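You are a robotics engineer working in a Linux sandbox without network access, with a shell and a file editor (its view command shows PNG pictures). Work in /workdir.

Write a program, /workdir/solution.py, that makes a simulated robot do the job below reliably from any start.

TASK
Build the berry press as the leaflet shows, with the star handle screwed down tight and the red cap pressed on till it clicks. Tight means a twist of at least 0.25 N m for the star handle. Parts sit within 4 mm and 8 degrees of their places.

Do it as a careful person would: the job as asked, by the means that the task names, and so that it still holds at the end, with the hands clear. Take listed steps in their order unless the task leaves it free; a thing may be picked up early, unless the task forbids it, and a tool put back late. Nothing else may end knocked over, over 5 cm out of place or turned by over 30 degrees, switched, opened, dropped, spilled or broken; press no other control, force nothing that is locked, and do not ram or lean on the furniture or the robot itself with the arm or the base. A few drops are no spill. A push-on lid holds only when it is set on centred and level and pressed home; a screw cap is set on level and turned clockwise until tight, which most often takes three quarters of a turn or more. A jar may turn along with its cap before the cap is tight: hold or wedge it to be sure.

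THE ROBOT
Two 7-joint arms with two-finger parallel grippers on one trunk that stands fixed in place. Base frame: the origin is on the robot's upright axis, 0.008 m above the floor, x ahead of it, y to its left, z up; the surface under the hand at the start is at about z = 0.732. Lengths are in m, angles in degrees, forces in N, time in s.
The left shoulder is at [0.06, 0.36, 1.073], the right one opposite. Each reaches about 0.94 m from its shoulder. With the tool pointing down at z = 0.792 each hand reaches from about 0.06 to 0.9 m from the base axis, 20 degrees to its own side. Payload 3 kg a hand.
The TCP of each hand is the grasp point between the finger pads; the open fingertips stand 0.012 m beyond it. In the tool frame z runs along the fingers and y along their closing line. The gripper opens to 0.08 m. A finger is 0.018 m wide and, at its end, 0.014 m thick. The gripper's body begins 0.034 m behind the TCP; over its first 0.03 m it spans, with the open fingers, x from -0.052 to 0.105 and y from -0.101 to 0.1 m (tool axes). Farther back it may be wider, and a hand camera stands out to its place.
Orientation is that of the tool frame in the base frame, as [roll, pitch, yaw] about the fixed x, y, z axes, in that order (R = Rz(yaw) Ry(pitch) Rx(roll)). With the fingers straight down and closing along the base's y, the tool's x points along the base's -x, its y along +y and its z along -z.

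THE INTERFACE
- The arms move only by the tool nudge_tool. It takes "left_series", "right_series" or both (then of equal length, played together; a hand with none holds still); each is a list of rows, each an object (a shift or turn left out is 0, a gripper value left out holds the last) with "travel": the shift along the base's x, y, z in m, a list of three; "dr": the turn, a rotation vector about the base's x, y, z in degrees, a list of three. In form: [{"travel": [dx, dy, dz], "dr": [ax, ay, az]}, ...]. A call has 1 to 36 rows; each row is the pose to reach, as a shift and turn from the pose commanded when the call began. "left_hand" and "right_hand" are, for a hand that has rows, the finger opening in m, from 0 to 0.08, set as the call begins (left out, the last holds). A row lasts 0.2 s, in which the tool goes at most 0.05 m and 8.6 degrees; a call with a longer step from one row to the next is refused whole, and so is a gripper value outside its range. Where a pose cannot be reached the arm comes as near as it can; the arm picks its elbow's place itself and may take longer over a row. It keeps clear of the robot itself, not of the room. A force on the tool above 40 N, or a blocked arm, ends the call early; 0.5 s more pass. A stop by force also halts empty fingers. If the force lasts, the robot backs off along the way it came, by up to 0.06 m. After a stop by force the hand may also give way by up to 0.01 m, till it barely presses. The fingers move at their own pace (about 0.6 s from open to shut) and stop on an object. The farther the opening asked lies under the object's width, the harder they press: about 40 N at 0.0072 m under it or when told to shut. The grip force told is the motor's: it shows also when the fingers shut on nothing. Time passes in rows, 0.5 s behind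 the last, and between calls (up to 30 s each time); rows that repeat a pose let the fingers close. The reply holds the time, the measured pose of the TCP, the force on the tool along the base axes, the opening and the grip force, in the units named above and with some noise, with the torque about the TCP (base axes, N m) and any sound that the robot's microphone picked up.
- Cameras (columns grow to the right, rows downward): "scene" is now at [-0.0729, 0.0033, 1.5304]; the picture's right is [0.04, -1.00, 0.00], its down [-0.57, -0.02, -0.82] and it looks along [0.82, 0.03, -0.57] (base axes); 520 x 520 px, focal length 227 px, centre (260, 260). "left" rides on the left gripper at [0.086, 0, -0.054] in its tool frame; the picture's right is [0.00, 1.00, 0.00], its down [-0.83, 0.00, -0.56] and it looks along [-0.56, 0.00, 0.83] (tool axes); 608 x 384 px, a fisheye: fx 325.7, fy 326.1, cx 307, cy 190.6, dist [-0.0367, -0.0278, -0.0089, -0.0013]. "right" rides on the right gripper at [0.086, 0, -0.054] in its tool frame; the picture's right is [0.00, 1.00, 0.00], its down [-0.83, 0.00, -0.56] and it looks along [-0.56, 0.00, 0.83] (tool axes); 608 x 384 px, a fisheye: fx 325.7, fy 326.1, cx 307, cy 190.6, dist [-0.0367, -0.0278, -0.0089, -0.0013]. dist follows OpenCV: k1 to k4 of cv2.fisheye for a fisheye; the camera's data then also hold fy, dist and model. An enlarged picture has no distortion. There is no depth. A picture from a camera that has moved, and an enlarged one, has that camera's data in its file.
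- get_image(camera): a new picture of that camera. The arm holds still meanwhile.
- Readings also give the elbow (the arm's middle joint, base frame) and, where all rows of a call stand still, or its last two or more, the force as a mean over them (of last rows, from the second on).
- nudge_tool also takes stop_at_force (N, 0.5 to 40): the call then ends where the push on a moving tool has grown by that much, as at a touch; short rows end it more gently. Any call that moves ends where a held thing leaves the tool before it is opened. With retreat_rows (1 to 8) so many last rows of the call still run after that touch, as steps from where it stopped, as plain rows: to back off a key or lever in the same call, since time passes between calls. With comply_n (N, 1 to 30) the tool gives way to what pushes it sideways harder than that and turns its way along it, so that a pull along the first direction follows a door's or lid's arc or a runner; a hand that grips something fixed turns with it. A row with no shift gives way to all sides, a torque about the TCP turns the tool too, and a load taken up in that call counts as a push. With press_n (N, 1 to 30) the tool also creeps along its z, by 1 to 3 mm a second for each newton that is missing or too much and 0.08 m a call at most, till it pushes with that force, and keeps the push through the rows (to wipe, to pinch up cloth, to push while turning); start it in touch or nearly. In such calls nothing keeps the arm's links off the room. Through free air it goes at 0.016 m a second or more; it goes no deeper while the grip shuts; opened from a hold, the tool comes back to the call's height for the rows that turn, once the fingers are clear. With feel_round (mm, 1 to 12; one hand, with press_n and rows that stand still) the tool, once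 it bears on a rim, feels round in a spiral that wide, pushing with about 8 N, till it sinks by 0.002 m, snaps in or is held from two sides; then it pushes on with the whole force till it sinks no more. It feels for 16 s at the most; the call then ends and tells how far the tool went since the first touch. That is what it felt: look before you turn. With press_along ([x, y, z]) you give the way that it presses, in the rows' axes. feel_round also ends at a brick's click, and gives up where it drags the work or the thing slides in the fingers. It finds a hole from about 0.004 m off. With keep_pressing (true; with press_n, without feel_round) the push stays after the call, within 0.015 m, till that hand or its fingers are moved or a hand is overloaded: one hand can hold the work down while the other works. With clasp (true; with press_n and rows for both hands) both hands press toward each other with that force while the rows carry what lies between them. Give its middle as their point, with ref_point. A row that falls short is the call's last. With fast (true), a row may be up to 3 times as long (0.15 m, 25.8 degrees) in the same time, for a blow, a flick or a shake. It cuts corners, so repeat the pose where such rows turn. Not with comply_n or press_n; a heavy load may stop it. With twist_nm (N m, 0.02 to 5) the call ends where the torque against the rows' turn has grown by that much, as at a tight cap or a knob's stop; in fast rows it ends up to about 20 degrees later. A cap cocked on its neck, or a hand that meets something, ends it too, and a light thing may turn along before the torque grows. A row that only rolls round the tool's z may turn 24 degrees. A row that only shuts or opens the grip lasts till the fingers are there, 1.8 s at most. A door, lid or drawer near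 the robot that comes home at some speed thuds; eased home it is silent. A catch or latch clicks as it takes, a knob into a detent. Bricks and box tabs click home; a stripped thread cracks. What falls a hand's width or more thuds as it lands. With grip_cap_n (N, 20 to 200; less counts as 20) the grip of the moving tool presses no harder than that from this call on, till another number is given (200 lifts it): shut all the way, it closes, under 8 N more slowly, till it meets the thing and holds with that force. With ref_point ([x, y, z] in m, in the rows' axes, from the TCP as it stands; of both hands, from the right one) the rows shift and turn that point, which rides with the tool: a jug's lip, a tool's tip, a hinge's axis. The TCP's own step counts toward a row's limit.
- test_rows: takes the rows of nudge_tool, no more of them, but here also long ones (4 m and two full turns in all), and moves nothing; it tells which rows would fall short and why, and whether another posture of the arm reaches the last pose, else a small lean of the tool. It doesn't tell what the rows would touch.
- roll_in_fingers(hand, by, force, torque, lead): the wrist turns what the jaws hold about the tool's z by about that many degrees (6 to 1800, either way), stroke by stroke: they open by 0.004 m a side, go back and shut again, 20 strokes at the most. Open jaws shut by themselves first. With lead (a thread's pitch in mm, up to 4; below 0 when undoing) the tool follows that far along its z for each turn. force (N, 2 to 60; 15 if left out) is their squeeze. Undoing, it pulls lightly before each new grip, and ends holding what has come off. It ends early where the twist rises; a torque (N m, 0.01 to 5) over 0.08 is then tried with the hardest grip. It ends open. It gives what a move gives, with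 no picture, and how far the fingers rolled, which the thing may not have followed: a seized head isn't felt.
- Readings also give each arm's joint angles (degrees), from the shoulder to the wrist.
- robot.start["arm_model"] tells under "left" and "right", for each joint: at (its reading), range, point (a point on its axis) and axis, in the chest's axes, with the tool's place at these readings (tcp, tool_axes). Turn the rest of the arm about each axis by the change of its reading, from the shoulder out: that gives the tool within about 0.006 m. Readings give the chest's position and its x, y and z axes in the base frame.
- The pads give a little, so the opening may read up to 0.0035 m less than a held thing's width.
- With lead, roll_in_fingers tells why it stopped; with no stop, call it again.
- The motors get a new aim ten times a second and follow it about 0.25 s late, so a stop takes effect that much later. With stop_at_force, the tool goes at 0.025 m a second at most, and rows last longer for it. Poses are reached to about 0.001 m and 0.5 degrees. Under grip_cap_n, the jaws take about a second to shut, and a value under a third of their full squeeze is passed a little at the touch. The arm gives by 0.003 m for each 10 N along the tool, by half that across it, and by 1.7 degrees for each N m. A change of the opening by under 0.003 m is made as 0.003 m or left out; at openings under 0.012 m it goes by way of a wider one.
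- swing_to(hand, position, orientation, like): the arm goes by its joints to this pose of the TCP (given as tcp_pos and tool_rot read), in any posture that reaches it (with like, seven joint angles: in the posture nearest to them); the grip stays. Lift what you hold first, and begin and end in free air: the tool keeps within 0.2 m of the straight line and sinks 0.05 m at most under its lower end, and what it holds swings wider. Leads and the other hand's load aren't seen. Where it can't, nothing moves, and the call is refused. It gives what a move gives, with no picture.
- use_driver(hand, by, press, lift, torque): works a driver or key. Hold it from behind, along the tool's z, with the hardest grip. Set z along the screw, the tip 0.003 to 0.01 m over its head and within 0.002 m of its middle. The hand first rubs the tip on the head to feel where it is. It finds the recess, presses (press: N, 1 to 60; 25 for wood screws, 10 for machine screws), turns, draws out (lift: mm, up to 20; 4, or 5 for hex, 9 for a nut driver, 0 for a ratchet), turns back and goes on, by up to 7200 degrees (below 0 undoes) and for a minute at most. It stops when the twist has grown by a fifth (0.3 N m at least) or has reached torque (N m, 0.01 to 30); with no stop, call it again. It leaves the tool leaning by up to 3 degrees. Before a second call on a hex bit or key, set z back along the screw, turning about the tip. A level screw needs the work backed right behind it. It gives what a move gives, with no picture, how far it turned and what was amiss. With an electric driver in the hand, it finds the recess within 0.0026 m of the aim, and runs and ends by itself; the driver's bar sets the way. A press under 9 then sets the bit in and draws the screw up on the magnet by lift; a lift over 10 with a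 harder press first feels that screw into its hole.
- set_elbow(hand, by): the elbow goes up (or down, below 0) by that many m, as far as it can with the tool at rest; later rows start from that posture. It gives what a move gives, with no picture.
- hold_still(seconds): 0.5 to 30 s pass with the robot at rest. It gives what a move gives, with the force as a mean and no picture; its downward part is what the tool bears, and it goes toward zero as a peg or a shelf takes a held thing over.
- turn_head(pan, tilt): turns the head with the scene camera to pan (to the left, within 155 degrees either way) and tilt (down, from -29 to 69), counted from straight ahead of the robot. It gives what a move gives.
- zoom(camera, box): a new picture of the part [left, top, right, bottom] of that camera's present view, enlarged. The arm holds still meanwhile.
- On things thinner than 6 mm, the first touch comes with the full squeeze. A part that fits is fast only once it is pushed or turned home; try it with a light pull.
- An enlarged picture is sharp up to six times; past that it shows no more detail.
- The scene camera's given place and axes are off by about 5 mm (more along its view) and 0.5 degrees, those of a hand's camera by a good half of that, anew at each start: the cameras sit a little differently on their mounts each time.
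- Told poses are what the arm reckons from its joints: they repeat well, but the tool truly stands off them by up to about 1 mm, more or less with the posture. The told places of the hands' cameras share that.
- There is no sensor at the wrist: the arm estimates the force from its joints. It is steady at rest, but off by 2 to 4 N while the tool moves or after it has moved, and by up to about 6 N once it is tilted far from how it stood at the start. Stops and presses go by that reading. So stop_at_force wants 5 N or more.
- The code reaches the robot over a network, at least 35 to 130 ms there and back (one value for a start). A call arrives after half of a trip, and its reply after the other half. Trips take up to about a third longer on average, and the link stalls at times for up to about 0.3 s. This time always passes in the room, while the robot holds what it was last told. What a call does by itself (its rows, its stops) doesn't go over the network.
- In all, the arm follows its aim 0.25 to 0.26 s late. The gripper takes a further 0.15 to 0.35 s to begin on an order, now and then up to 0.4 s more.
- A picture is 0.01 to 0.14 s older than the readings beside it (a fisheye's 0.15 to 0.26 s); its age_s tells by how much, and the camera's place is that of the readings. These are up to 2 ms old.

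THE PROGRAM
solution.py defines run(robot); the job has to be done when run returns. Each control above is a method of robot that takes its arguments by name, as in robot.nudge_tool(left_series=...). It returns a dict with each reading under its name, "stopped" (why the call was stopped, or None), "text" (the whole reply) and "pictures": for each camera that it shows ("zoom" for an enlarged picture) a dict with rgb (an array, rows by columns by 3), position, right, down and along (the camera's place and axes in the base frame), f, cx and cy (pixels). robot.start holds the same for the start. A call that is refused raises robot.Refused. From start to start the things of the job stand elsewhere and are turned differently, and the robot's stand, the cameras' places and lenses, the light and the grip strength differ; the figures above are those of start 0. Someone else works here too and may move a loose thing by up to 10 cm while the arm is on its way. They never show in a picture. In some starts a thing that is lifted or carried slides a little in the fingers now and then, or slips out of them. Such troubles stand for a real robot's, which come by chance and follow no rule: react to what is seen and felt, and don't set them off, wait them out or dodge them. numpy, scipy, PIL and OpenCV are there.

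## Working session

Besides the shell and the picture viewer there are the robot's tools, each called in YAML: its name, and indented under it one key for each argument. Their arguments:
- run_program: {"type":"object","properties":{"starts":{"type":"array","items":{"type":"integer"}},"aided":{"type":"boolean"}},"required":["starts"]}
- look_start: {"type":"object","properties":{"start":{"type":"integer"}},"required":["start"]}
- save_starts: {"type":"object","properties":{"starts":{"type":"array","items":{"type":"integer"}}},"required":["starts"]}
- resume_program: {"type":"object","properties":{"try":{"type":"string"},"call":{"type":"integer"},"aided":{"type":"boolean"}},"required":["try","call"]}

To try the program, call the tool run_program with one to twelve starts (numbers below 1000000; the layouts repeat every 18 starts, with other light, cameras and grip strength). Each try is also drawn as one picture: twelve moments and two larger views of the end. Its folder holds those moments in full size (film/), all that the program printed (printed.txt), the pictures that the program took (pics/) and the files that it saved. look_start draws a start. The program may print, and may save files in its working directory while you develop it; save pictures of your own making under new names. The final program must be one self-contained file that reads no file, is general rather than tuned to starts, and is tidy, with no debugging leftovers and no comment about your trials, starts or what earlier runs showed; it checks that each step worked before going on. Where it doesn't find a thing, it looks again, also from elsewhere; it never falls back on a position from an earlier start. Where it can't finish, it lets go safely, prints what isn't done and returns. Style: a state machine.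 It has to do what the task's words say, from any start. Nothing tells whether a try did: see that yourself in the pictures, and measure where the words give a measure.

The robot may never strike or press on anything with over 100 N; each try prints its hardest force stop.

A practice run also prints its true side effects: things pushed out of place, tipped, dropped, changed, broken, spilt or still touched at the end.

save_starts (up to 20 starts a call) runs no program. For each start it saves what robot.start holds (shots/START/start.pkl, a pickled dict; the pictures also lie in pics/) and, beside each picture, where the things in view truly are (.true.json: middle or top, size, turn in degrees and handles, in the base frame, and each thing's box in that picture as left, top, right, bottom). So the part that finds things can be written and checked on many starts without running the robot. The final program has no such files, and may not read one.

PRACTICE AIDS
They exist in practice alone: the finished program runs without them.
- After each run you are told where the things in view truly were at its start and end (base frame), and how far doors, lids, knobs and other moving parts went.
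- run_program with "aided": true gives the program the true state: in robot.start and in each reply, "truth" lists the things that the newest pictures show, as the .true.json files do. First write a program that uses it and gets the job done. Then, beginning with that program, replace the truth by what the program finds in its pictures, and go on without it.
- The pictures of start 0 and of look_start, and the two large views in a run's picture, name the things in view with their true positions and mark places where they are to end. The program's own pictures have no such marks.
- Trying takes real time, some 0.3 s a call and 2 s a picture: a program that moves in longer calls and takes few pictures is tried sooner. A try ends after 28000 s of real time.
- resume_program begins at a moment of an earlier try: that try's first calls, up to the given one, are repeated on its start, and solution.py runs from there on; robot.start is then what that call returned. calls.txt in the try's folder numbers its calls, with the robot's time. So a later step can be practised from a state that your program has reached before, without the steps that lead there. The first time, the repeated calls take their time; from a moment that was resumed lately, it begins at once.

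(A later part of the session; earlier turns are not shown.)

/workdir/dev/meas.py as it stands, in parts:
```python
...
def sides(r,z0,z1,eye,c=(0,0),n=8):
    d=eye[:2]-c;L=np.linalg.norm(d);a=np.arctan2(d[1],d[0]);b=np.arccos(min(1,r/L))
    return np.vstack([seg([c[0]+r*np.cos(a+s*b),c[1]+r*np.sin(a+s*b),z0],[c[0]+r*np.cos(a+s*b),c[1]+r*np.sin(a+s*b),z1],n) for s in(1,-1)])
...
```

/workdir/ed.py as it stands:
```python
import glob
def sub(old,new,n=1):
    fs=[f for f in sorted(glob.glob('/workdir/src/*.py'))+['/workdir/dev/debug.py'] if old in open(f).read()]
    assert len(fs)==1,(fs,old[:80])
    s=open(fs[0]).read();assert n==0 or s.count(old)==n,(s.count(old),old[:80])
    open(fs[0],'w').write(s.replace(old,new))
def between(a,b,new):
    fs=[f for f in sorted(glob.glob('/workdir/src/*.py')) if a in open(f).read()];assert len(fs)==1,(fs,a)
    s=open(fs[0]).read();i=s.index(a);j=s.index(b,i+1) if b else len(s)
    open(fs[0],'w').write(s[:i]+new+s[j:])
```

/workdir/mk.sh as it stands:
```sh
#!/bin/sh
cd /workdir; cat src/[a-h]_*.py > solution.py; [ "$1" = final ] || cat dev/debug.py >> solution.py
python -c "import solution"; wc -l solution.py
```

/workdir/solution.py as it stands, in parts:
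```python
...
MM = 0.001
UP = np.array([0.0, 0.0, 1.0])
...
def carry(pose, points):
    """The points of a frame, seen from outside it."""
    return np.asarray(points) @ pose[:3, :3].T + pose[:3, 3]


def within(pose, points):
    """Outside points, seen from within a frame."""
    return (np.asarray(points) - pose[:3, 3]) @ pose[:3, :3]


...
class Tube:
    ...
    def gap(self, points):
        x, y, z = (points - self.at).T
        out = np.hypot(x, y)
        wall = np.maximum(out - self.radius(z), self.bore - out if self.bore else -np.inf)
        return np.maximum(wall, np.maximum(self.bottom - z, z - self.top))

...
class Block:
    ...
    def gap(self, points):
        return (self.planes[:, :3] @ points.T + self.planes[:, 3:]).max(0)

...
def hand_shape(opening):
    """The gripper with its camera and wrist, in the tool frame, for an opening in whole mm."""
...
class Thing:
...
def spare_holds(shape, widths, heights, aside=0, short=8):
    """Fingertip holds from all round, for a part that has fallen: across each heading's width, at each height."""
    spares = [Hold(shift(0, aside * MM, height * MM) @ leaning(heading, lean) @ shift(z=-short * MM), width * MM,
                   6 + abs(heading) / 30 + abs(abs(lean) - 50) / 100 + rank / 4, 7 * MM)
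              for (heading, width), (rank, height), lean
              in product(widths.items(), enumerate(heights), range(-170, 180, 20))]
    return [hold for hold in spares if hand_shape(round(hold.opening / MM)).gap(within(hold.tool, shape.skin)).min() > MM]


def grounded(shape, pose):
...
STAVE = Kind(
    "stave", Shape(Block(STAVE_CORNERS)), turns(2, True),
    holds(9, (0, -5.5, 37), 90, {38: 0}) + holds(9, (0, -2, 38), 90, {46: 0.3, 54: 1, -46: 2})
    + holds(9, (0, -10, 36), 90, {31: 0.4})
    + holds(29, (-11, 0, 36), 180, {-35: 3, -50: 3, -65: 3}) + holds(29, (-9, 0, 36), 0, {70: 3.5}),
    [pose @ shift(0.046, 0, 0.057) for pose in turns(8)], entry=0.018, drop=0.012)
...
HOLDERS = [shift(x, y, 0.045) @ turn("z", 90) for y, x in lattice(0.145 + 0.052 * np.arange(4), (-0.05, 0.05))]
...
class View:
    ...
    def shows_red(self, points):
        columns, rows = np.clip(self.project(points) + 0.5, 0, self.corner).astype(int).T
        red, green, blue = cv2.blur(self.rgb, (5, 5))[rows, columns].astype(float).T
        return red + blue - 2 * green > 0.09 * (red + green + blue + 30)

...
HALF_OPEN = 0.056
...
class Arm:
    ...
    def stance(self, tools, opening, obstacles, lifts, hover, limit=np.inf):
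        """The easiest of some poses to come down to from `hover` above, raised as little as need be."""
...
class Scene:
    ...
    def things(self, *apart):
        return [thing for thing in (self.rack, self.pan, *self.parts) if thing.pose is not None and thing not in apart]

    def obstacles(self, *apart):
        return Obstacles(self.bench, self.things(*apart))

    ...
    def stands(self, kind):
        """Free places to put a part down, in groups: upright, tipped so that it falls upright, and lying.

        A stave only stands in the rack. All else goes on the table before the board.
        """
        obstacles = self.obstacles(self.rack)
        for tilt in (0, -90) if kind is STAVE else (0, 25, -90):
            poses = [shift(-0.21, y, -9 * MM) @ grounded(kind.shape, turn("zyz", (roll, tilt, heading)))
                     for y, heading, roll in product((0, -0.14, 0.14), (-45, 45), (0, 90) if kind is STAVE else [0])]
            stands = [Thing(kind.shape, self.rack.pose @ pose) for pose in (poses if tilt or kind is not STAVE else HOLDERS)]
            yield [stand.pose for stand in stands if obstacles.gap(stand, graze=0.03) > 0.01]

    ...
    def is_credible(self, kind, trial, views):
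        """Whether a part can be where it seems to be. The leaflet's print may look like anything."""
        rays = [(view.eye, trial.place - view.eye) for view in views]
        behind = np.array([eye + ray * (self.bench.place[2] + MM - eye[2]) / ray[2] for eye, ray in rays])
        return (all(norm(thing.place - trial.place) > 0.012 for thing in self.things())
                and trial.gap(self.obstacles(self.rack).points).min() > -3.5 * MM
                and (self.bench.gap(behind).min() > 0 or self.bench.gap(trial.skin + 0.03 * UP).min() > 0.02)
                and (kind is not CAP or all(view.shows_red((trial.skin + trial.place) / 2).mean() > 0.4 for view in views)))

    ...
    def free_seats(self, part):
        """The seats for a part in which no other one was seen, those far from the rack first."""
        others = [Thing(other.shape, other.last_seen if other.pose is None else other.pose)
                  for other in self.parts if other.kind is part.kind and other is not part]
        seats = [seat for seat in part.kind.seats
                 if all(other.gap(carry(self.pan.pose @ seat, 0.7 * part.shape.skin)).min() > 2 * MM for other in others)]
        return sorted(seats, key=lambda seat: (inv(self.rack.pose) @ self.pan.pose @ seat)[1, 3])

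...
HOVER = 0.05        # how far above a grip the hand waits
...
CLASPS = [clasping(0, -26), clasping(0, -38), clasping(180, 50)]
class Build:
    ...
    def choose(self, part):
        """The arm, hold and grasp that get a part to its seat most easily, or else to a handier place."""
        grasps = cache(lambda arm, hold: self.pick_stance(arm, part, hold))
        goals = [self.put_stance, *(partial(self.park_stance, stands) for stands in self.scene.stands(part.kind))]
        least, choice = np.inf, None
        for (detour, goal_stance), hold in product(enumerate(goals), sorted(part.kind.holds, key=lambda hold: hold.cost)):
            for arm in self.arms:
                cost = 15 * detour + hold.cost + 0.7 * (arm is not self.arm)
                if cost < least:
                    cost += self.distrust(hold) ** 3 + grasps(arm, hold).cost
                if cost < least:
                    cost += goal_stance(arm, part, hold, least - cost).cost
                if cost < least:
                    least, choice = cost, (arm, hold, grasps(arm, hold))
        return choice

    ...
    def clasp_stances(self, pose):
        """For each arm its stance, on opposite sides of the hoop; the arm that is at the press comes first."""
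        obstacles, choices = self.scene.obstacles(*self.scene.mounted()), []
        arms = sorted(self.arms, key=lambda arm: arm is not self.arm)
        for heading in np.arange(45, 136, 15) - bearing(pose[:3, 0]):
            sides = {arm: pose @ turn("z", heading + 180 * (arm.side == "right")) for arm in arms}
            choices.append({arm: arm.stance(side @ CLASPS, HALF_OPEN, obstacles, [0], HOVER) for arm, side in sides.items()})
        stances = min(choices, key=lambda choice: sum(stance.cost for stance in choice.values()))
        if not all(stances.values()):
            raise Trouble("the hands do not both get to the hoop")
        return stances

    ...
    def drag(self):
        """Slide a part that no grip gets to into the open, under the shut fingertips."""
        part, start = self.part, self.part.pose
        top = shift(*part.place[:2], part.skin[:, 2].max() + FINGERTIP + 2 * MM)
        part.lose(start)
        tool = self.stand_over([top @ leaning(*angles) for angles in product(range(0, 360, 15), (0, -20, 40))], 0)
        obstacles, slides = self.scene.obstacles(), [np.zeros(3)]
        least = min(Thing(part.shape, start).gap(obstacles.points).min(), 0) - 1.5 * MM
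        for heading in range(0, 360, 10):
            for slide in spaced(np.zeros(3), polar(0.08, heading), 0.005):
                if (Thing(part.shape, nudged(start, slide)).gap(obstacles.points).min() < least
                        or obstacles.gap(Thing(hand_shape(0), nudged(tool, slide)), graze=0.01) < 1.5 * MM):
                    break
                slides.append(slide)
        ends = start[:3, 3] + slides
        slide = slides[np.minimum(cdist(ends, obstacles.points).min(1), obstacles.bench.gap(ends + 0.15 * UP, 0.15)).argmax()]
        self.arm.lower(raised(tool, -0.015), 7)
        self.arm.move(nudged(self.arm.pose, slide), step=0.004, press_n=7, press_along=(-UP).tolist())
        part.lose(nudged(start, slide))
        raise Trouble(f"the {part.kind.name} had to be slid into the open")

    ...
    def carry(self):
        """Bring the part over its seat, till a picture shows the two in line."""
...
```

```bash
cd /workdir && cat > /tmp/e.py <<'E'
from ed import *
sub("""    return [hold for hold in spares if hand_shape(round(hold.opening / MM)).gap(within(hold.tool, shape.skin)).min() > MM]
""","""    return [hold for hold in spares
            if hand_shape(round(hold.opening / MM)).gap(within(hold.tool, shape.skin)).min() > MM]
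""")
sub("""            stands = [Thing(kind.shape, self.rack.pose @ pose) for pose in (poses if tilt or kind is not STAVE else HOLDERS)]
""","""            if kind is STAVE and not tilt:
                poses = HOLDERS
            stands = [Thing(kind.shape, self.rack.pose @ pose) for pose in poses]
""")
sub("""        return (all(norm(thing.place - trial.place) > 0.012 for thing in self.things())
""","""        core = (trial.skin + trial.place) / 2
        return (all(norm(thing.place - trial.place) > 0.012 for thing in self.things())
""")
sub("""view.shows_red((trial.skin + trial.place) / 2).mean()""","""view.shows_red(core).mean()""")
sub("""        seats = [seat for seat in part.kind.seats
                 if all(other.gap(carry(self.pan.pose @ seat, 0.7 * part.shape.skin)).min() > 2 * MM for other in others)]
""","""        core = 0.7 * part.shape.skin
        seats = [seat for seat in part.kind.seats
                 if all(other.gap(carry(self.pan.pose @ seat, core)).min() > 2 * MM for other in others)]
""")
sub("""        least, choice = np.inf, None
        for (detour, goal_stance), hold in product(enumerate(goals), sorted(part.kind.holds, key=lambda hold: hold.cost)):
""","""        easiest_first = sorted(part.kind.holds, key=lambda hold: hold.cost)
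        least, choice = np.inf, None
        for (detour, goal_stance), hold in product(enumerate(goals), easiest_first):
""")
sub("""            choices.append({arm: arm.stance(side @ CLASPS, HALF_OPEN, obstacles, [0], HOVER) for arm, side in sides.items()})
""","""            choices.append({arm: arm.stance(sides[arm] @ CLASPS, HALF_OPEN, obstacles, [0], HOVER) for arm in arms})
""")
sub("""        slide = slides[np.minimum(cdist(ends, obstacles.points).min(1), obstacles.bench.gap(ends + 0.15 * UP, 0.15)).argmax()]
""","""        room = np.minimum(cdist(ends, obstacles.points).min(1), obstacles.bench.gap(ends + 0.15 * UP, 0.15))
        slide = slides[room.argmax()]
""")
E
PYTHONPATH=. python /tmp/e.py && ./mk.sh final && awk 'length>120' solution.py; cp solution.py /tmp/final_v1.py
```

```text
1775 solution.py
```

run_program:
  starts: [400,401,402,403,404,405,406,407,408,409,410,411]

```text
start 400: the program ran to its end; ended at 1222 s after 576 calls; force stops 0; side effects: none; picture: runs/047_start400/film.png
truly, at the start (base frame, m): berry press pan middle [0.638, 0.003, 0.84], turned -93.0 degrees; oak stave middle [0.704, 0.144, 0.8], turned -93.0 degrees; oak stave middle [0.707, 0.196, 0.8], turned -93.0 degrees; oak stave middle [0.71, 0.248, 0.8], turned -93.0 degrees; oak stave middle [0.713, 0.3, 0.8], turned -93.0 degrees; oak stave middle [0.604, 0.15, 0.8], turned -93.0 degrees; oak stave middle [0.607, 0.202, 0.8], turned -93.0 degrees; oak stave middle [0.61, 0.254, 0.8], turned -93.0 degrees; oak stave middle [0.613, 0.306, 0.8], turned -93.0 degrees; basket hoop middle [0.69, -0.18, 0.764], turned -93.0 degrees; pressing plate middle [0.666, -0.405, 0.774], turned -163.0 degrees; spacer block middle [0.538, -0.158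, 0.777], turned 57.0 degrees; thrust washer middle [0.521, -0.333, 0.76], turned 107.0 degrees; star handle middle [0.587, -0.297, 0.767], turned -172.0 degrees; spindle cap middle [0.657, 0.315, 0.765], turned -3.0 degrees; press parts board middle [0.645, 0.002, 0.758], turned -93.0 degrees
truly, at the end (base frame, m): berry press pan middle [0.638, 0.003, 0.84], turned -93.0 degrees; oak stave middle [0.62, 0.036, 0.812], turned 132.0 degrees; oak stave middle [0.653, 0.048, 0.812], turned 87.0 degrees; oak stave middle [0.616, -0.028, 0.812], turned -138.0 degrees; oak stave middle [0.685, 0.033, 0.812], turned 42.0 degrees; oak stave middle [0.697, -0.001, 0.812], turned -4.0 degrees; oak stave middle [0.605, 0.005, 0.812], turned 177.0 degrees; oak stave middle [0.681, -0.032, 0.812], turned -49.0 degrees; oak stave middle [0.647, -0.044, 0.812], turned 87.0 degrees; basket hoop middle [0.651, 0.003, 0.831], turned -96.0 degrees; pressing plate middle [0.65, 0.002, 0.806], turned -116.0 degrees; spacer block middle [0.65, 0.002, 0.849], turned 81.0 degrees; thrust washer middle [0.65, 0.002, 0.876], turned 104.0 degrees; star handle middle [0.65, 0.002, 0.893], turned 8.0 degrees; spindle cap middle [0.65, 0.002, 0.923], turned -8.0 degrees
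carry: the left hand did not arrive: stopped in row 23 (left hand): the held thing left the tool; the commanded pose is now the measured one
park: the stave needs another grip
inspect: the spacer is not where it should be
The press is built.

start 401: the program ran to its end; ended at 965 s after 492 calls; force stops 0; side effects: none; picture: runs/047_start401/film.png
truly, at the start (base frame, m): berry press pan middle [0.71, 0.016, 0.841], turned -95.0 degrees; oak stave middle [0.779, 0.155, 0.801], turned -95.0 degrees; oak stave middle [0.784, 0.207, 0.801], turned -95.0 degrees; oak stave middle [0.788, 0.259, 0.801], turned -95.0 degrees; oak stave middle [0.793, 0.31, 0.801], turned -95.0 degrees; oak stave middle [0.68, 0.164, 0.801], turned -95.0 degrees; oak stave middle [0.684, 0.216, 0.801], turned -95.0 degrees; oak stave middle [0.689, 0.267, 0.801], turned -95.0 degrees; oak stave middle [0.693, 0.319, 0.801], turned -95.0 degrees; basket hoop middle [0.756, -0.169, 0.765], turned -95.0 degrees; pressing plate middle [0.712, -0.39, 0.775], turned 7.0 degrees; spacer block middle [0.643, -0.15, 0.778], turned -179.0 degrees; thrust washer middle [0.587, -0.143, 0.761], turned -169.0 degrees; star handle middle [0.756, -0.297, 0.768], turned -5.0 degrees; spindle cap middle [0.867, 0.342, 0.766], turned 83.0 degrees
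truly, at the end (base frame, m): berry press pan middle [0.71, 0.015, 0.841], turned -95.0 degrees; oak stave middle [0.752, -0.021, 0.813], turned -49.0 degrees; oak stave middle [0.676, 0.018, 0.813], turned 175.0 degrees; oak stave middle [0.768, 0.01, 0.813], turned 175.0 degrees; oak stave middle [0.692, 0.05, 0.813], turned 130.0 degrees; oak stave middle [0.718, -0.032, 0.813], turned -95.0 degrees; oak stave middle [0.686, -0.015, 0.813], turned -140.0 degrees; oak stave middle [0.758, 0.044, 0.813], turned 40.0 degrees; oak stave middle [0.726, 0.061, 0.813], turned 85.0 degrees; basket hoop middle [0.722, 0.015, 0.831], turned -98.0 degrees; pressing plate middle [0.722, 0.014, 0.807], turned 72.0 degrees; spacer block middle [0.722, 0.014, 0.85], turned 160.0 degrees; thrust washer middle [0.722, 0.014, 0.877], turned -175.0 degrees; star handle middle [0.722, 0.014, 0.894], turned 11.0 degrees; spindle cap middle [0.722, 0.014, 0.924], turned 81.0 degrees
The press is built.

start 402: the program ran to its end; ended at 1013 s after 489 calls; force stops 0; side effects: none; picture: runs/047_start402/film.png
truly, at the start (base frame, m): berry press pan middle [0.647, -0.011, 0.825], turned -95.0 degrees; oak stave middle [0.716, 0.129, 0.785], turned -95.0 degrees; oak stave middle [0.72, 0.181, 0.785], turned -95.0 degrees; oak stave middle [0.724, 0.232, 0.785], turned -95.0 degrees; oak stave middle [0.728, 0.284, 0.785], turned -95.0 degrees; oak stave middle [0.616, 0.137, 0.785], turned -95.0 degrees; oak stave middle [0.62, 0.189, 0.785], turned -95.0 degrees; oak stave middle [0.624, 0.241, 0.785], turned -95.0 degrees; oak stave middle [0.629, 0.292, 0.785], turned -95.0 degrees; basket hoop middle [0.694, -0.196, 0.749], turned -95.0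 degrees; pressing plate middle [0.704, -0.42, 0.759], turned 174.0 degrees; spacer block middle [0.488, -0.274, 0.759], turned -145.0 degrees; thrust washer middle [0.598, -0.252, 0.745], turned 15.0 degrees; star handle middle [0.577, -0.147, 0.752], turned -72.0 degrees; spindle cap middle [0.765, 0.333, 0.75], turned -8.0 degrees; berry press leaflet middle [0.878, -0.317, 0.864], turned -94.0 degrees
truly, at the end (base frame, m): berry press pan middle [0.647, -0.011, 0.825], turned -95.0 degrees; oak stave middle [0.629, 0.023, 0.797], turned 130.0 degrees; oak stave middle [0.663, 0.034, 0.797], turned -95.0 degrees; oak stave middle [0.624, -0.042, 0.797], turned -139.0 degrees; oak stave middle [0.694, 0.018, 0.797], turned -140.0 degrees; oak stave middle [0.613, -0.008, 0.797], turned 176.0 degrees; oak stave middle [0.705, -0.016, 0.797], turned -5.0 degrees; oak stave middle [0.688, -0.047, 0.797], turned 130.0 degrees; oak stave middle [0.656, -0.058, 0.797], turned 86.0 degrees; basket hoop middle [0.659, -0.01, 0.816], turned -95.0 degrees; pressing plate middle [0.659, -0.012, 0.791], turned -167.0 degrees; spacer block middle [0.658, -0.012, 0.834], turned 132.0 degrees; thrust washer middle [0.659, -0.012, 0.861], turned 10.0 degrees; star handle middle [0.659, -0.012, 0.878], turned 124.0 degrees; spindle cap middle [0.659, -0.012, 0.908], turned -6.0 degrees
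The press is built.

start 403: the program ran to its end; ended at 1033 s after 486 calls; force stops 0; side effects: none; picture: runs/047_start403/film.png
truly, at the start (base frame, m): berry press pan middle [0.664, -0.021, 0.827], turned -96.0 degrees; oak stave middle [0.736, 0.117, 0.787], turned -96.0 degrees; oak stave middle [0.741, 0.169, 0.787], turned -96.0 degrees; oak stave middle [0.746, 0.221, 0.787], turned -96.0 degrees; oak stave middle [0.752, 0.273, 0.787], turned -96.0 degrees; oak stave middle [0.636, 0.128, 0.787], turned -96.0 degrees; oak stave middle [0.641, 0.179, 0.787], turned -96.0 degrees; oak stave middle [0.647, 0.231, 0.787], turned -96.0 degrees; oak stave middle [0.652, 0.283, 0.787], turned -96.0 degrees; basket hoop middle [0.712, -0.24, 0.751], turned -40.0 degrees; pressing plate middle [0.7, -0.389, 0.763], turned -138.0 degrees; spacer block middle [0.579, -0.204, 0.764], turned -61.0 degrees; thrust washer middle [0.524, -0.269, 0.747], turned 103.0 degrees; star handle middle [0.532, -0.382, 0.754], turned 106.0 degrees; spindle cap middle [0.583, 0.36, 0.752], turned -2.0 degrees; press parts board middle [0.671, -0.022, 0.745], turned -96.0 degrees
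truly, at the end (base frame, m): berry press pan middle [0.664, -0.021, 0.827], turned -96.0 degrees; oak stave middle [0.647, 0.014, 0.799], turned 129.0 degrees; oak stave middle [0.68, 0.024, 0.799], turned -96.0 degrees; oak stave middle [0.64, -0.051, 0.799], turned -141.0 degrees; oak stave middle [0.712, 0.007, 0.799], turned -141.0 degrees; oak stave middle [0.671, -0.068, 0.799], turned 84.0 degrees; oak stave middle [0.721, -0.027, 0.799], turned -6.0 degrees; oak stave middle [0.63, -0.017, 0.799], turned -6.0 degrees; oak stave middle [0.705, -0.058, 0.799], turned 129.0 degrees; basket hoop middle [0.675, -0.023, 0.818], turned -14.0 degrees; pressing plate middle [0.676, -0.022, 0.793], turned -99.0 degrees; spacer block middle [0.676, -0.023, 0.836], turned -96.0 degrees; thrust washer middle [0.676, -0.023, 0.863], turned 82.0 degrees; star handle middle [0.676, -0.022, 0.88], turned -112.0 degrees; spindle cap middle [0.676, -0.022, 0.91], turned 1.0 degrees
The press is built.

start 404: the program ran to its end; ended at 2395 s after 806 calls; force stops 0; side effects: none; picture: runs/047_start404/film.png
truly, at the start (base frame, m): berry press pan middle [0.696, -0.06, 0.839], turned -94.0 degrees; oak stave middle [0.763, 0.08, 0.799], turned -94.0 degrees; oak stave middle [0.767, 0.132, 0.799], turned -94.0 degrees; oak stave middle [0.771, 0.184, 0.799], turned -94.0 degrees; oak stave middle [0.775, 0.236, 0.799], turned -94.0 degrees; oak stave middle [0.664, 0.087, 0.799], turned -94.0 degrees; oak stave middle [0.668, 0.139, 0.799], turned -94.0 degrees; oak stave middle [0.671, 0.191, 0.799], turned -94.0 degrees; oak stave middle [0.675, 0.243, 0.799], turned -94.0 degrees; basket hoop middle [0.745, -0.244, 0.763], turned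 -94.0 degrees; pressing plate middle [0.719, -0.466, 0.772], turned 178.0 degrees; spacer block middle [0.587, -0.236, 0.776], turned -123.0 degrees; thrust washer middle [0.738, -0.364, 0.759], turned 55.0 degrees; star handle middle [0.628, -0.424, 0.766], turned 23.0 degrees; spindle cap middle [0.666, 0.326, 0.764], turned -112.0 degrees; press parts board middle [0.703, -0.061, 0.756], turned -94.0 degrees
truly, at the end (base frame, m): berry press pan middle [0.665, -0.039, 0.839], turned -95.0 degrees; oak stave middle [0.706, -0.074, 0.811], turned -49.0 degrees; oak stave middle [0.631, -0.036, 0.811], turned 175.0 degrees; oak stave middle [0.642, -0.07, 0.811], turned -140.0 degrees; oak stave middle [0.681, 0.007, 0.811], turned -95.0 degrees; oak stave middle [0.672, -0.084, 0.811], turned -93.0 degrees; oak stave middle [0.722, -0.043, 0.811], turned 175.0 degrees; oak stave middle [0.647, -0.005, 0.811], turned -49.0 degrees; oak stave middle [0.712, -0.01, 0.811], turned 39.0 degrees; basket hoop middle [0.675, -0.038, 0.827], turned -95.0 degrees; pressing plate middle [0.677, -0.039, 0.805], turned -130.0 degrees; spacer block middle [0.678, -0.04, 0.848], turned -172.0 degrees; thrust washer middle [0.677, -0.04, 0.874], turned 82.0 degrees; star handle middle [0.677, -0.04, 0.891], turned 8.0 degrees; spindle cap middle [0.677, -0.04, 0.922], turned -116.0 degrees
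park: the stave needs another grip
find: the stave is not to be seen
find: the stave is not to be seen
The press is built.

start 405: the program ran to its end; ended at 1022 s after 520 calls; force stops 0; side effects: none; picture: runs/047_start405/film.png
truly, at the start (base frame, m): berry press pan middle [0.697, 0.034, 0.844], turned 96.0 degrees; oak stave middle [0.791, 0.152, 0.804], turned -93.0 degrees; oak stave middle [0.794, 0.204, 0.804], turned -93.0 degrees; oak stave middle [0.797, 0.256, 0.804], turned -93.0 degrees; oak stave middle [0.8, 0.308, 0.804], turned -93.0 degrees; oak stave middle [0.692, 0.158, 0.804], turned -93.0 degrees; oak stave middle [0.695, 0.21, 0.804], turned -93.0 degrees; oak stave middle [0.697, 0.262, 0.804], turned -93.0 degrees; oak stave middle [0.7, 0.314, 0.804], turned -93.0 degrees; basket hoop middle [0.778, -0.173, 0.768], turned -93.0 degrees; pressing plate middle [0.769, -0.361, 0.78], turned -119.0 degrees; spacer block middle [0.636, -0.154, 0.781], turned 57.0 degrees; thrust washer middle [0.574, -0.313, 0.76], turned 130.0 degrees; star handle middle [0.677, -0.27, 0.771], turned 68.0 degrees; spindle cap middle [0.642, 0.324, 0.769], turned 61.0 degrees; press parts board middle [0.733, 0.01, 0.761], turned -93.0 degrees
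truly, at the end (base frame, m): berry press pan middle [0.698, 0.034, 0.844], turned 96.0 degrees; oak stave middle [0.657, -0.003, 0.816], turned -129.0 degrees; oak stave middle [0.722, 0.004, 0.816], turned -39.0 degrees; oak stave middle [0.64, 0.028, 0.816], turned -174.0 degrees; oak stave middle [0.731, 0.038, 0.816], turned -174.0 degrees; oak stave middle [0.691, -0.013, 0.816], turned -84.0 degrees; oak stave middle [0.65, 0.062, 0.816], turned 141.0 degrees; oak stave middle [0.715, 0.069, 0.816], turned -129.0 degrees; oak stave middle [0.681, 0.079, 0.816], turned 96.0 degrees; basket hoop middle [0.687, 0.033, 0.834], turned -102.0 degrees; pressing plate middle [0.685, 0.032, 0.81], turned -83.0 degrees; spacer block middle [0.686, 0.034, 0.853], turned 48.0 degrees; thrust washer middle [0.685, 0.033, 0.88], turned -86.0 degrees; star handle middle [0.686, 0.033, 0.897], turned 135.0 degrees; spindle cap middle [0.686, 0.033, 0.927], turned 67.0 degrees
approach: the red cap is not where it should be
The press is built.

start 406: the program ran to its end; ended at 1203 s after 591 calls; force stops 0; side effects: none; picture: runs/047_start406/film.png
truly, at the start (base frame, m): berry press pan middle [0.733, 0.03, 0.83], turned 3.0 degrees; oak stave middle [0.821, 0.165, 0.79], turned -92.0 degrees; oak stave middle [0.823, 0.217, 0.79], turned -92.0 degrees; oak stave middle [0.825, 0.269, 0.79], turned -92.0 degrees; oak stave middle [0.827, 0.321, 0.79], turned -92.0 degrees; oak stave middle [0.721, 0.168, 0.79], turned -92.0 degrees; oak stave middle [0.723, 0.22, 0.79], turned -92.0 degrees; oak stave middle [0.725, 0.272, 0.79], turned -92.0 degrees; oak stave middle [0.727, 0.324, 0.79], turned -92.0 degrees; basket hoop middle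 [0.815, -0.16, 0.754], turned -92.0 degrees; pressing plate middle [0.799, -0.337, 0.766], turned 52.0 degrees; spacer block middle [0.66, -0.163, 0.767], turned -15.0 degrees; thrust washer middle [0.641, -0.302, 0.75], turned -4.0 degrees; star handle middle [0.629, -0.377, 0.748], turned -157.0 degrees; spindle cap middle [0.623, 0.253, 0.745], turned 87.0 degrees; press parts board middle [0.766, 0.022, 0.747], turned -92.0 degrees
truly, at the end (base frame, m): berry press pan middle [0.733, 0.03, 0.83], turned 3.0 degrees; oak stave middle [0.735, -0.003, 0.802], turned -87.0 degrees; oak stave middle [0.766, 0.011, 0.802], turned -42.0 degrees; oak stave middle [0.686, 0.039, 0.802], turned -177.0 degrees; oak stave middle [0.698, 0.072, 0.802], turned 138.0 degrees; oak stave middle [0.778, 0.045, 0.802], turned -177.0 degrees; oak stave middle [0.729, 0.088, 0.802], turned -87.0 degrees; oak stave middle [0.701, 0.008, 0.802], turned -131.0 degrees; oak stave middle [0.763, 0.077, 0.802], turned -132.0 degrees; basket hoop middle [0.733, 0.043, 0.82], turned -86.0 degrees; pressing plate middle [0.732, 0.042, 0.796], turned 66.0 degrees; spacer block middle [0.732, 0.041, 0.839], turned -141.0 degrees; thrust washer middle [0.732, 0.041, 0.866], turned 92.0 degrees; star handle middle [0.732, 0.042, 0.883], turned -22.0 degrees; spindle cap middle [0.732, 0.042, 0.913], turned 171.0 degrees
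approach: the pressing plate is not where it should be
carry: the right hand did not arrive: stopped in row 11 (right hand): the held thing left the tool; the commanded pose is now the measured one
carry: the spacer is not in the fingers
The press is built.

start 407: the program ran to its end; ended at 1073 s after 511 calls; force stops 0; side effects: none; picture: runs/047_start407/film.png
truly, at the start (base frame, m): berry press pan middle [0.687, -0.039, 0.843], turned -174.0 degrees; oak stave middle [0.703, 0.109, 0.803], turned -88.0 degrees; oak stave middle [0.701, 0.161, 0.803], turned -88.0 degrees; oak stave middle [0.699, 0.213, 0.803], turned -88.0 degrees; oak stave middle [0.696, 0.265, 0.803], turned -88.0 degrees; oak stave middle [0.603, 0.105, 0.803], turned -88.0 degrees; oak stave middle [0.601, 0.157, 0.803], turned -88.0 degrees; oak stave middle [0.599, 0.209, 0.803], turned -88.0 degrees; oak stave middle [0.597, 0.261, 0.803], turned -88.0 degrees; basket hoop middle [0.751, -0.221, 0.767], turned 94.0 degrees; pressing plate middle [0.762, -0.429, 0.778], turned 24.0 degrees; spacer block middle [0.574, -0.197, 0.78], turned 99.0 degrees; thrust washer middle [0.528, -0.128, 0.76], turned 124.0 degrees; star handle middle [0.536, -0.441, 0.761], turned 87.0 degrees; spindle cap middle [0.788, 0.239, 0.759], turned 54.0 degrees; press parts board middle [0.658, -0.038, 0.76], turned -88.0 degrees
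truly, at the end (base frame, m): berry press pan middle [0.663, -0.03, 0.843], turned -174.0 degrees; oak stave middle [0.71, -0.037, 0.815], turned -174.0 degrees; oak stave middle [0.628, -0.013, 0.815], turned 141.0 degrees; oak stave middle [0.694, -0.006, 0.815], turned -128.0 degrees; oak stave middle [0.66, 0.004, 0.815], turned 97.0 degrees; oak stave middle [0.619, -0.047, 0.815], turned 6.0 degrees; oak stave middle [0.701, -0.071, 0.815], turned 141.0 degrees; oak stave middle [0.636, -0.078, 0.815], turned 51.0 degrees; oak stave middle [0.67, -0.088, 0.815], turned 96.0 degrees; basket hoop middle [0.665, -0.042, 0.833], turned 102.0 degrees; pressing plate middle [0.664, -0.042, 0.809], turned 61.0 degrees; spacer block middle [0.664, -0.042, 0.852], turned -104.0 degrees; thrust washer middle [0.664, -0.041, 0.878], turned 60.0 degrees; star handle middle [0.665, -0.041, 0.895], turned 170.0 degrees; spindle cap middle [0.665, -0.041, 0.926], turned 59.0 degrees
The press is built.

start 408: the program ran to its end; ended at 1080 s after 511 calls; force stops 0; side effects: none; picture: runs/047_start408/film.png
truly, at the start (base frame, m): berry press pan middle [0.646, 0.051, 0.836], turned -92.0 degrees; oak stave middle [0.708, 0.195, 0.796], turned -92.0 degrees; oak stave middle [0.71, 0.246, 0.796], turned -92.0 degrees; oak stave middle [0.711, 0.298, 0.796], turned -92.0 degrees; oak stave middle [0.713, 0.35, 0.796], turned -92.0 degrees; oak stave middle [0.608, 0.198, 0.796], turned -92.0 degrees; oak stave middle [0.61, 0.25, 0.796], turned -92.0 degrees; oak stave middle [0.611, 0.302, 0.796], turned -92.0 degrees; oak stave middle [0.613, 0.354, 0.796], turned -92.0 degrees; basket hoop middle [0.703, -0.13, 0.76], turned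 -92.0 degrees; pressing plate middle [0.672, -0.356, 0.769], turned 67.0 degrees; spacer block middle [0.51, -0.068, 0.77], turned 97.0 degrees; thrust washer middle [0.775, -0.285, 0.755], turned 178.0 degrees; star handle middle [0.546, -0.261, 0.763], turned 133.0 degrees; spindle cap middle [0.662, 0.255, 0.761], turned -72.0 degrees; press parts board middle [0.653, 0.051, 0.754], turned -92.0 degrees
truly, at the end (base frame, m): berry press pan middle [0.647, 0.051, 0.836], turned -92.0 degrees; oak stave middle [0.704, 0.05, 0.808], turned 178.0 degrees; oak stave middle [0.627, 0.085, 0.808], turned 133.0 degrees; oak stave middle [0.66, 0.097, 0.808], turned 88.0 degrees; oak stave middle [0.692, 0.083, 0.808], turned -137.0 degrees; oak stave middle [0.625, 0.019, 0.808], turned -137.0 degrees; oak stave middle [0.613, 0.052, 0.808], turned 178.0 degrees; oak stave middle [0.69, 0.017, 0.808], turned -45.0 degrees; oak stave middle [0.657, 0.005, 0.808], turned 88.0 degrees; basket hoop middle [0.657, 0.051, 0.826], turned -57.0 degrees; pressing plate middle [0.658, 0.051, 0.802], turned 136.0 degrees; spacer block middle [0.658, 0.05, 0.845], turned -111.0 degrees; thrust washer middle [0.658, 0.051, 0.872], turned 146.0 degrees; star handle middle [0.659, 0.051, 0.889], turned -111.0 degrees; spindle cap middle [0.659, 0.051, 0.919], turned -71.0 degrees
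carry: the stave could not be lined up with its seat
The press is built.

start 409: the program ran to its end; ended at 2086 s after 1085 calls; force stops 0; side effects: none; picture: runs/047_start409/film.png
truly, at the start (base frame, m): berry press pan middle [0.672, -0.031, 0.832], turned -93.0 degrees; oak stave middle [0.737, 0.111, 0.792], turned -93.0 degrees; oak stave middle [0.74, 0.163, 0.792], turned -93.0 degrees; oak stave middle [0.743, 0.215, 0.792], turned -93.0 degrees; oak stave middle [0.745, 0.266, 0.792], turned -93.0 degrees; oak stave middle [0.637, 0.116, 0.792], turned -93.0 degrees; oak stave middle [0.64, 0.168, 0.792], turned -93.0 degrees; oak stave middle [0.643, 0.22, 0.792], turned -93.0 degrees; oak stave middle [0.646, 0.272, 0.792], turned -93.0 degrees; basket hoop middle [0.763, -0.23, 0.756], turned -2.0 degrees; pressing plate middle [0.751, -0.36, 0.768], turned -1.0 degrees; spacer block middle [0.655, -0.271, 0.769], turned -153.0 degrees; thrust washer middle [0.626, -0.423, 0.75], turned -78.0 degrees; star handle middle [0.624, -0.351, 0.759], turned 133.0 degrees; spindle cap middle [0.684, 0.354, 0.757], turned 93.0 degrees; press parts board middle [0.679, -0.031, 0.75], turned -93.0 degrees
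truly, at the end (base frame, m): berry press pan middle [0.675, -0.029, 0.832], turned -93.0 degrees; oak stave middle [0.717, -0.064, 0.804], turned -49.0 degrees; oak stave middle [0.689, 0.016, 0.804], turned -94.0 degrees; oak stave middle [0.653, -0.06, 0.804], turned -139.0 degrees; oak stave middle [0.721, 0.0, 0.805], turned -138.0 degrees; oak stave middle [0.685, -0.076, 0.804], turned 87.0 degrees; oak stave middle [0.641, -0.027, 0.804], turned -3.0 degrees; oak stave middle [0.656, 0.005, 0.804], turned -48.0 degrees; oak stave middle [0.732, -0.032, 0.805], turned -3.0 degrees; basket hoop middle [0.685, -0.031, 0.823], turned -5.0 degrees; pressing plate middle [0.686, -0.029, 0.798], turned 26.0 degrees; spacer block middle [0.687, -0.03, 0.841], turned -110.0 degrees; thrust washer middle [0.686, -0.029, 0.868], turned -13.0 degrees; star handle middle [0.687, -0.03, 0.885], turned -171.0 degrees; spindle cap middle [0.687, -0.03, 0.916], turned 93.0 degrees
settle: the hoop does not settle on its posts
settle: the hoop does not settle on its posts
settle: the hoop does not settle on its posts
settle: the hoop does not settle on its posts
settle: the hoop does not settle on its posts
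settle: the hoop does not settle on its posts
settle: the hoop does not settle on its posts
The press is built.

start 410: the program ran to its end; ended at 1190 s after 571 calls; force stops 0; side effects: none; picture: runs/047_start410/film.png
truly, at the start (base frame, m): berry press pan middle [0.652, 0.027, 0.835], turned -94.0 degrees; oak stave middle [0.719, 0.168, 0.795], turned -94.0 degrees; oak stave middle [0.723, 0.219, 0.795], turned -94.0 degrees; oak stave middle [0.726, 0.271, 0.795], turned -94.0 degrees; oak stave middle [0.73, 0.323, 0.795], turned -94.0 degrees; oak stave middle [0.619, 0.174, 0.795], turned -94.0 degrees; oak stave middle [0.623, 0.226, 0.795], turned -94.0 degrees; oak stave middle [0.627, 0.278, 0.795], turned -94.0 degrees; oak stave middle [0.63, 0.33, 0.795], turned -94.0 degrees; basket hoop middle [0.702, -0.157, 0.759], turned -94.0 degrees; pressing plate middle [0.683, -0.353, 0.771], turned 137.0 degrees; spacer block middle [0.511, -0.089, 0.769], turned 178.0 degrees; thrust washer middle [0.635, -0.258, 0.755], turned 134.0 degrees; star handle middle [0.539, -0.317, 0.762], turned 27.0 degrees; press parts board middle [0.659, 0.026, 0.752], turned -94.0 degrees; berry press leaflet middle [0.907, -0.238, 0.873], turned -93.0 degrees
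truly, at the end (base frame, m): berry press pan middle [0.652, 0.027, 0.835], turned -94.0 degrees; oak stave middle [0.699, 0.056, 0.807], turned -139.0 degrees; oak stave middle [0.634, 0.06, 0.807], turned 131.0 degrees; oak stave middle [0.668, 0.072, 0.807], turned 86.0 degrees; oak stave middle [0.629, -0.004, 0.807], turned -139.0 degrees; oak stave middle [0.618, 0.029, 0.807], turned 176.0 degrees; oak stave middle [0.71, 0.023, 0.807], turned -4.0 degrees; oak stave middle [0.693, -0.009, 0.807], turned 130.0 degrees; oak stave middle [0.661, -0.02, 0.807], turned 86.0 degrees; basket hoop middle [0.663, 0.026, 0.826], turned -83.0 degrees; pressing plate middle [0.664, 0.026, 0.801], turned -166.0 degrees; spacer block middle [0.665, 0.026, 0.844], turned 84.0 degrees; thrust washer middle [0.664, 0.026, 0.871], turned 131.0 degrees; star handle middle [0.664, 0.026, 0.888], turned -171.0 degrees; spindle cap middle [0.664, 0.026, 0.918], turned -15.0 degrees
carry: the left hand did not arrive: stopped in row 7 (left hand): the held thing left the tool; the commanded pose is now the measured one
park: the stave needs another grip
The press is built.

start 411: the program ran to its end; ended at 987 s after 483 calls; force stops 0; side effects: none; picture: runs/047_start411/film.png
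truly, at the start (base frame, m): berry press pan middle [0.619, 0.059, 0.826], turned -90.0 degrees; oak stave middle [0.716, 0.21, 0.786], turned -83.0 degrees; oak stave middle [0.71, 0.262, 0.786], turned -83.0 degrees; oak stave middle [0.704, 0.314, 0.786], turned -83.0 degrees; oak stave middle [0.698, 0.365, 0.786], turned -83.0 degrees; oak stave middle [0.617, 0.199, 0.786], turned -83.0 degrees; oak stave middle [0.611, 0.25, 0.786], turned -83.0 degrees; oak stave middle [0.605, 0.302, 0.786], turned -83.0 degrees; oak stave middle [0.599, 0.354, 0.786], turned -83.0 degrees; basket hoop middle [0.759, -0.112, 0.75], turned -83.0 degrees; pressing plate middle [0.77, -0.279, 0.762], turned -64.0 degrees; spacer block middle [0.669, -0.349, 0.759], turned 121.0 degrees; thrust washer middle [0.602, -0.185, 0.746], turned 47.0 degrees; star handle middle [0.608, -0.107, 0.753], turned 137.0 degrees; spindle cap middle [0.566, 0.394, 0.751], turned 89.0 degrees; press parts board middle [0.683, 0.06, 0.743], turned -83.0 degrees
truly, at the end (base frame, m): berry press pan middle [0.619, 0.059, 0.826], turned -90.0 degrees; oak stave middle [0.585, 0.06, 0.798], turned 180.0 degrees; oak stave middle [0.664, 0.092, 0.798], turned -135.0 degrees; oak stave middle [0.598, 0.092, 0.798], turned 135.0 degrees; oak stave middle [0.631, 0.105, 0.798], turned -90.0 degrees; oak stave middle [0.677, 0.059, 0.798], turned 1.0 degrees; oak stave middle [0.598, 0.027, 0.798], turned 44.0 degrees; oak stave middle [0.664, 0.027, 0.798], turned -45.0 degrees; oak stave middle [0.63, 0.014, 0.798], turned 90.0 degrees; basket hoop middle [0.631, 0.058, 0.817], turned -38.0 degrees; pressing plate middle [0.63, 0.059, 0.792], turned -64.0 degrees; spacer block middle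 [0.631, 0.059, 0.835], turned -30.0 degrees; thrust washer middle [0.631, 0.059, 0.862], turned 46.0 degrees; star handle middle [0.631, 0.059, 0.879], turned 130.0 degrees; spindle cap middle [0.631, 0.059, 0.909], turned 89.0 degrees
The press is built.
```

```bash
cd /workdir; ls runs/047_start409 runs/047_start409/film; ls runs/047_start409/pics | wc -l; cat dev/mkres.py; awk '{print $1,$2,$3,$4,$5}' runs/047_start409/calls.txt | sed -n '1,5p'; grep -n 'left_series.*right_series\|right_series.*left_series' runs/047_start409/calls.txt | cut -c1-150 | head -50
```

```text
runs/047_start409:
calls.txt
film
film.png
pics
printed.txt
solution.py

runs/047_start409/film:
00_0s.png
01_53s.png
02_112s.png
03_235s.png
04_376s.png
05_594s.png
06_758s.png
07_915s.png
08_1133s.png
09_1458s.png
10_1709s.png
11_2086s.png
526
"""mkres.py RUN CALL script.py : solution.py = src + debug + state at that call + script (defines go(B))"""
import sys,pickle,glob,base64
run,call,script=sys.argv[1],int(sys.argv[2]),sys.argv[3]
log=[l for l in pickle.load(open(f'/workdir/runs/{run}/log.pkl','rb')) if l['n']<=call]
st=dict(log[-1]);st['mounts']={l['cam']:l['mount'] for l in log};st.pop('truth');st.pop('pic')
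st['mounts']={**log[0].get('mounts',{}),**st['mounts']}
s=''.join(open(f).read() for f in sorted(glob.glob('/workdir/src/[a-h]_*.py')))+open('/workdir/dev/debug.py').read()
s+=f'''
import base64
_S=pickle.loads(base64.b64decode({base64.b64encode(pickle.dumps(st))!r}))
def show(B,tag='',names=('stave','hoop')):
    B.arm.view();o=[]
    for t in sorted(_truth,key=lambda t:(t['name'],bearing(within(B.scene.pan.pose,t['centre'])))):
        if t['name'].split()[-1] in names:
            q=within(B.scene.pan.pose,t['centre'])*1000
            o.append(f"{{bearing(q):.0f}}:{{norm(q[:2]):.1f}}/{{t['tilt']}}" if 'stave' in t['name'] else f"{{t['name'].split()[-1]}} {{bearing(q):.0f}}:{{norm(q[:2]):.1f}} z{{q[2]:.0f}} t{{t['tilt']}} y{{t['yaw']}} |")
    print(_n[0],tag,' '.join(o),'F',B.arm.reading('contact_force'),'w',B.arm.opening)
def run(robot):
    global _B
    robot.start.setdefault('arm_model',None)
    B=_B=Build(robot);S=B.scene;_n[0]={call}
    S.pan.pose=_S['pan'];S.bench.pose=S.rack.pose=_S['bench'];S.mount.pose=_S['mounts']['scene']
    if _S.get('leaflet') is not None: S.bench.shape=Shape(BOARD,TABLE,Block(_S['leaflet']))
    for a in B.arms:
        a.mount.pose=_S['mounts'][a.side]
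        if a.side==_S['cam']: B.arm=a
    for p,q in zip(S.parts,_S['parts']):
        p.pose=q
        if q is not None:
            seat=min(p.kind.seats,key=lambda s:norm(carry(S.pan.pose,s[:3,3])-p.place))
            if norm((carry(S.pan.pose,seat[:3,3])-p.place)[:2])<.012: p.seat,p.mounted,p.done=seat,True,True
    if _S['part'] is not None: B.part=S.parts[_S['part']]
    if _S['load'] is not None:
        B.arm.load=Thing(B.part.shape,_S['load']);B.hold=Hold(inv(_S['load']),B.part.kind.holds[0].width,0)
    B.fallback=B.find
    try: go(B)
    except Exception: print(traceback.format_exc())
    if _log: _log[0]['mounts']=_S['mounts']
    pickle.dump(_log,open('log.pkl','wb'));pickle.dump(_fits,open('fits.pkl','wb'))
    print(' '*2500)
def states(B,state,until=()):
    B.survey=state
    for u in until: setattr(B,u,lambda:None)
    B.run()
'''+open(script).read()
open('/workdir/solution.py','w').write(s)
1 3.2 s nudge_tool 
2 5.7 s nudge_tool 
3 5.8 s get_image 
4 5.9 s zoom 
5 6.0 s zoom 
```

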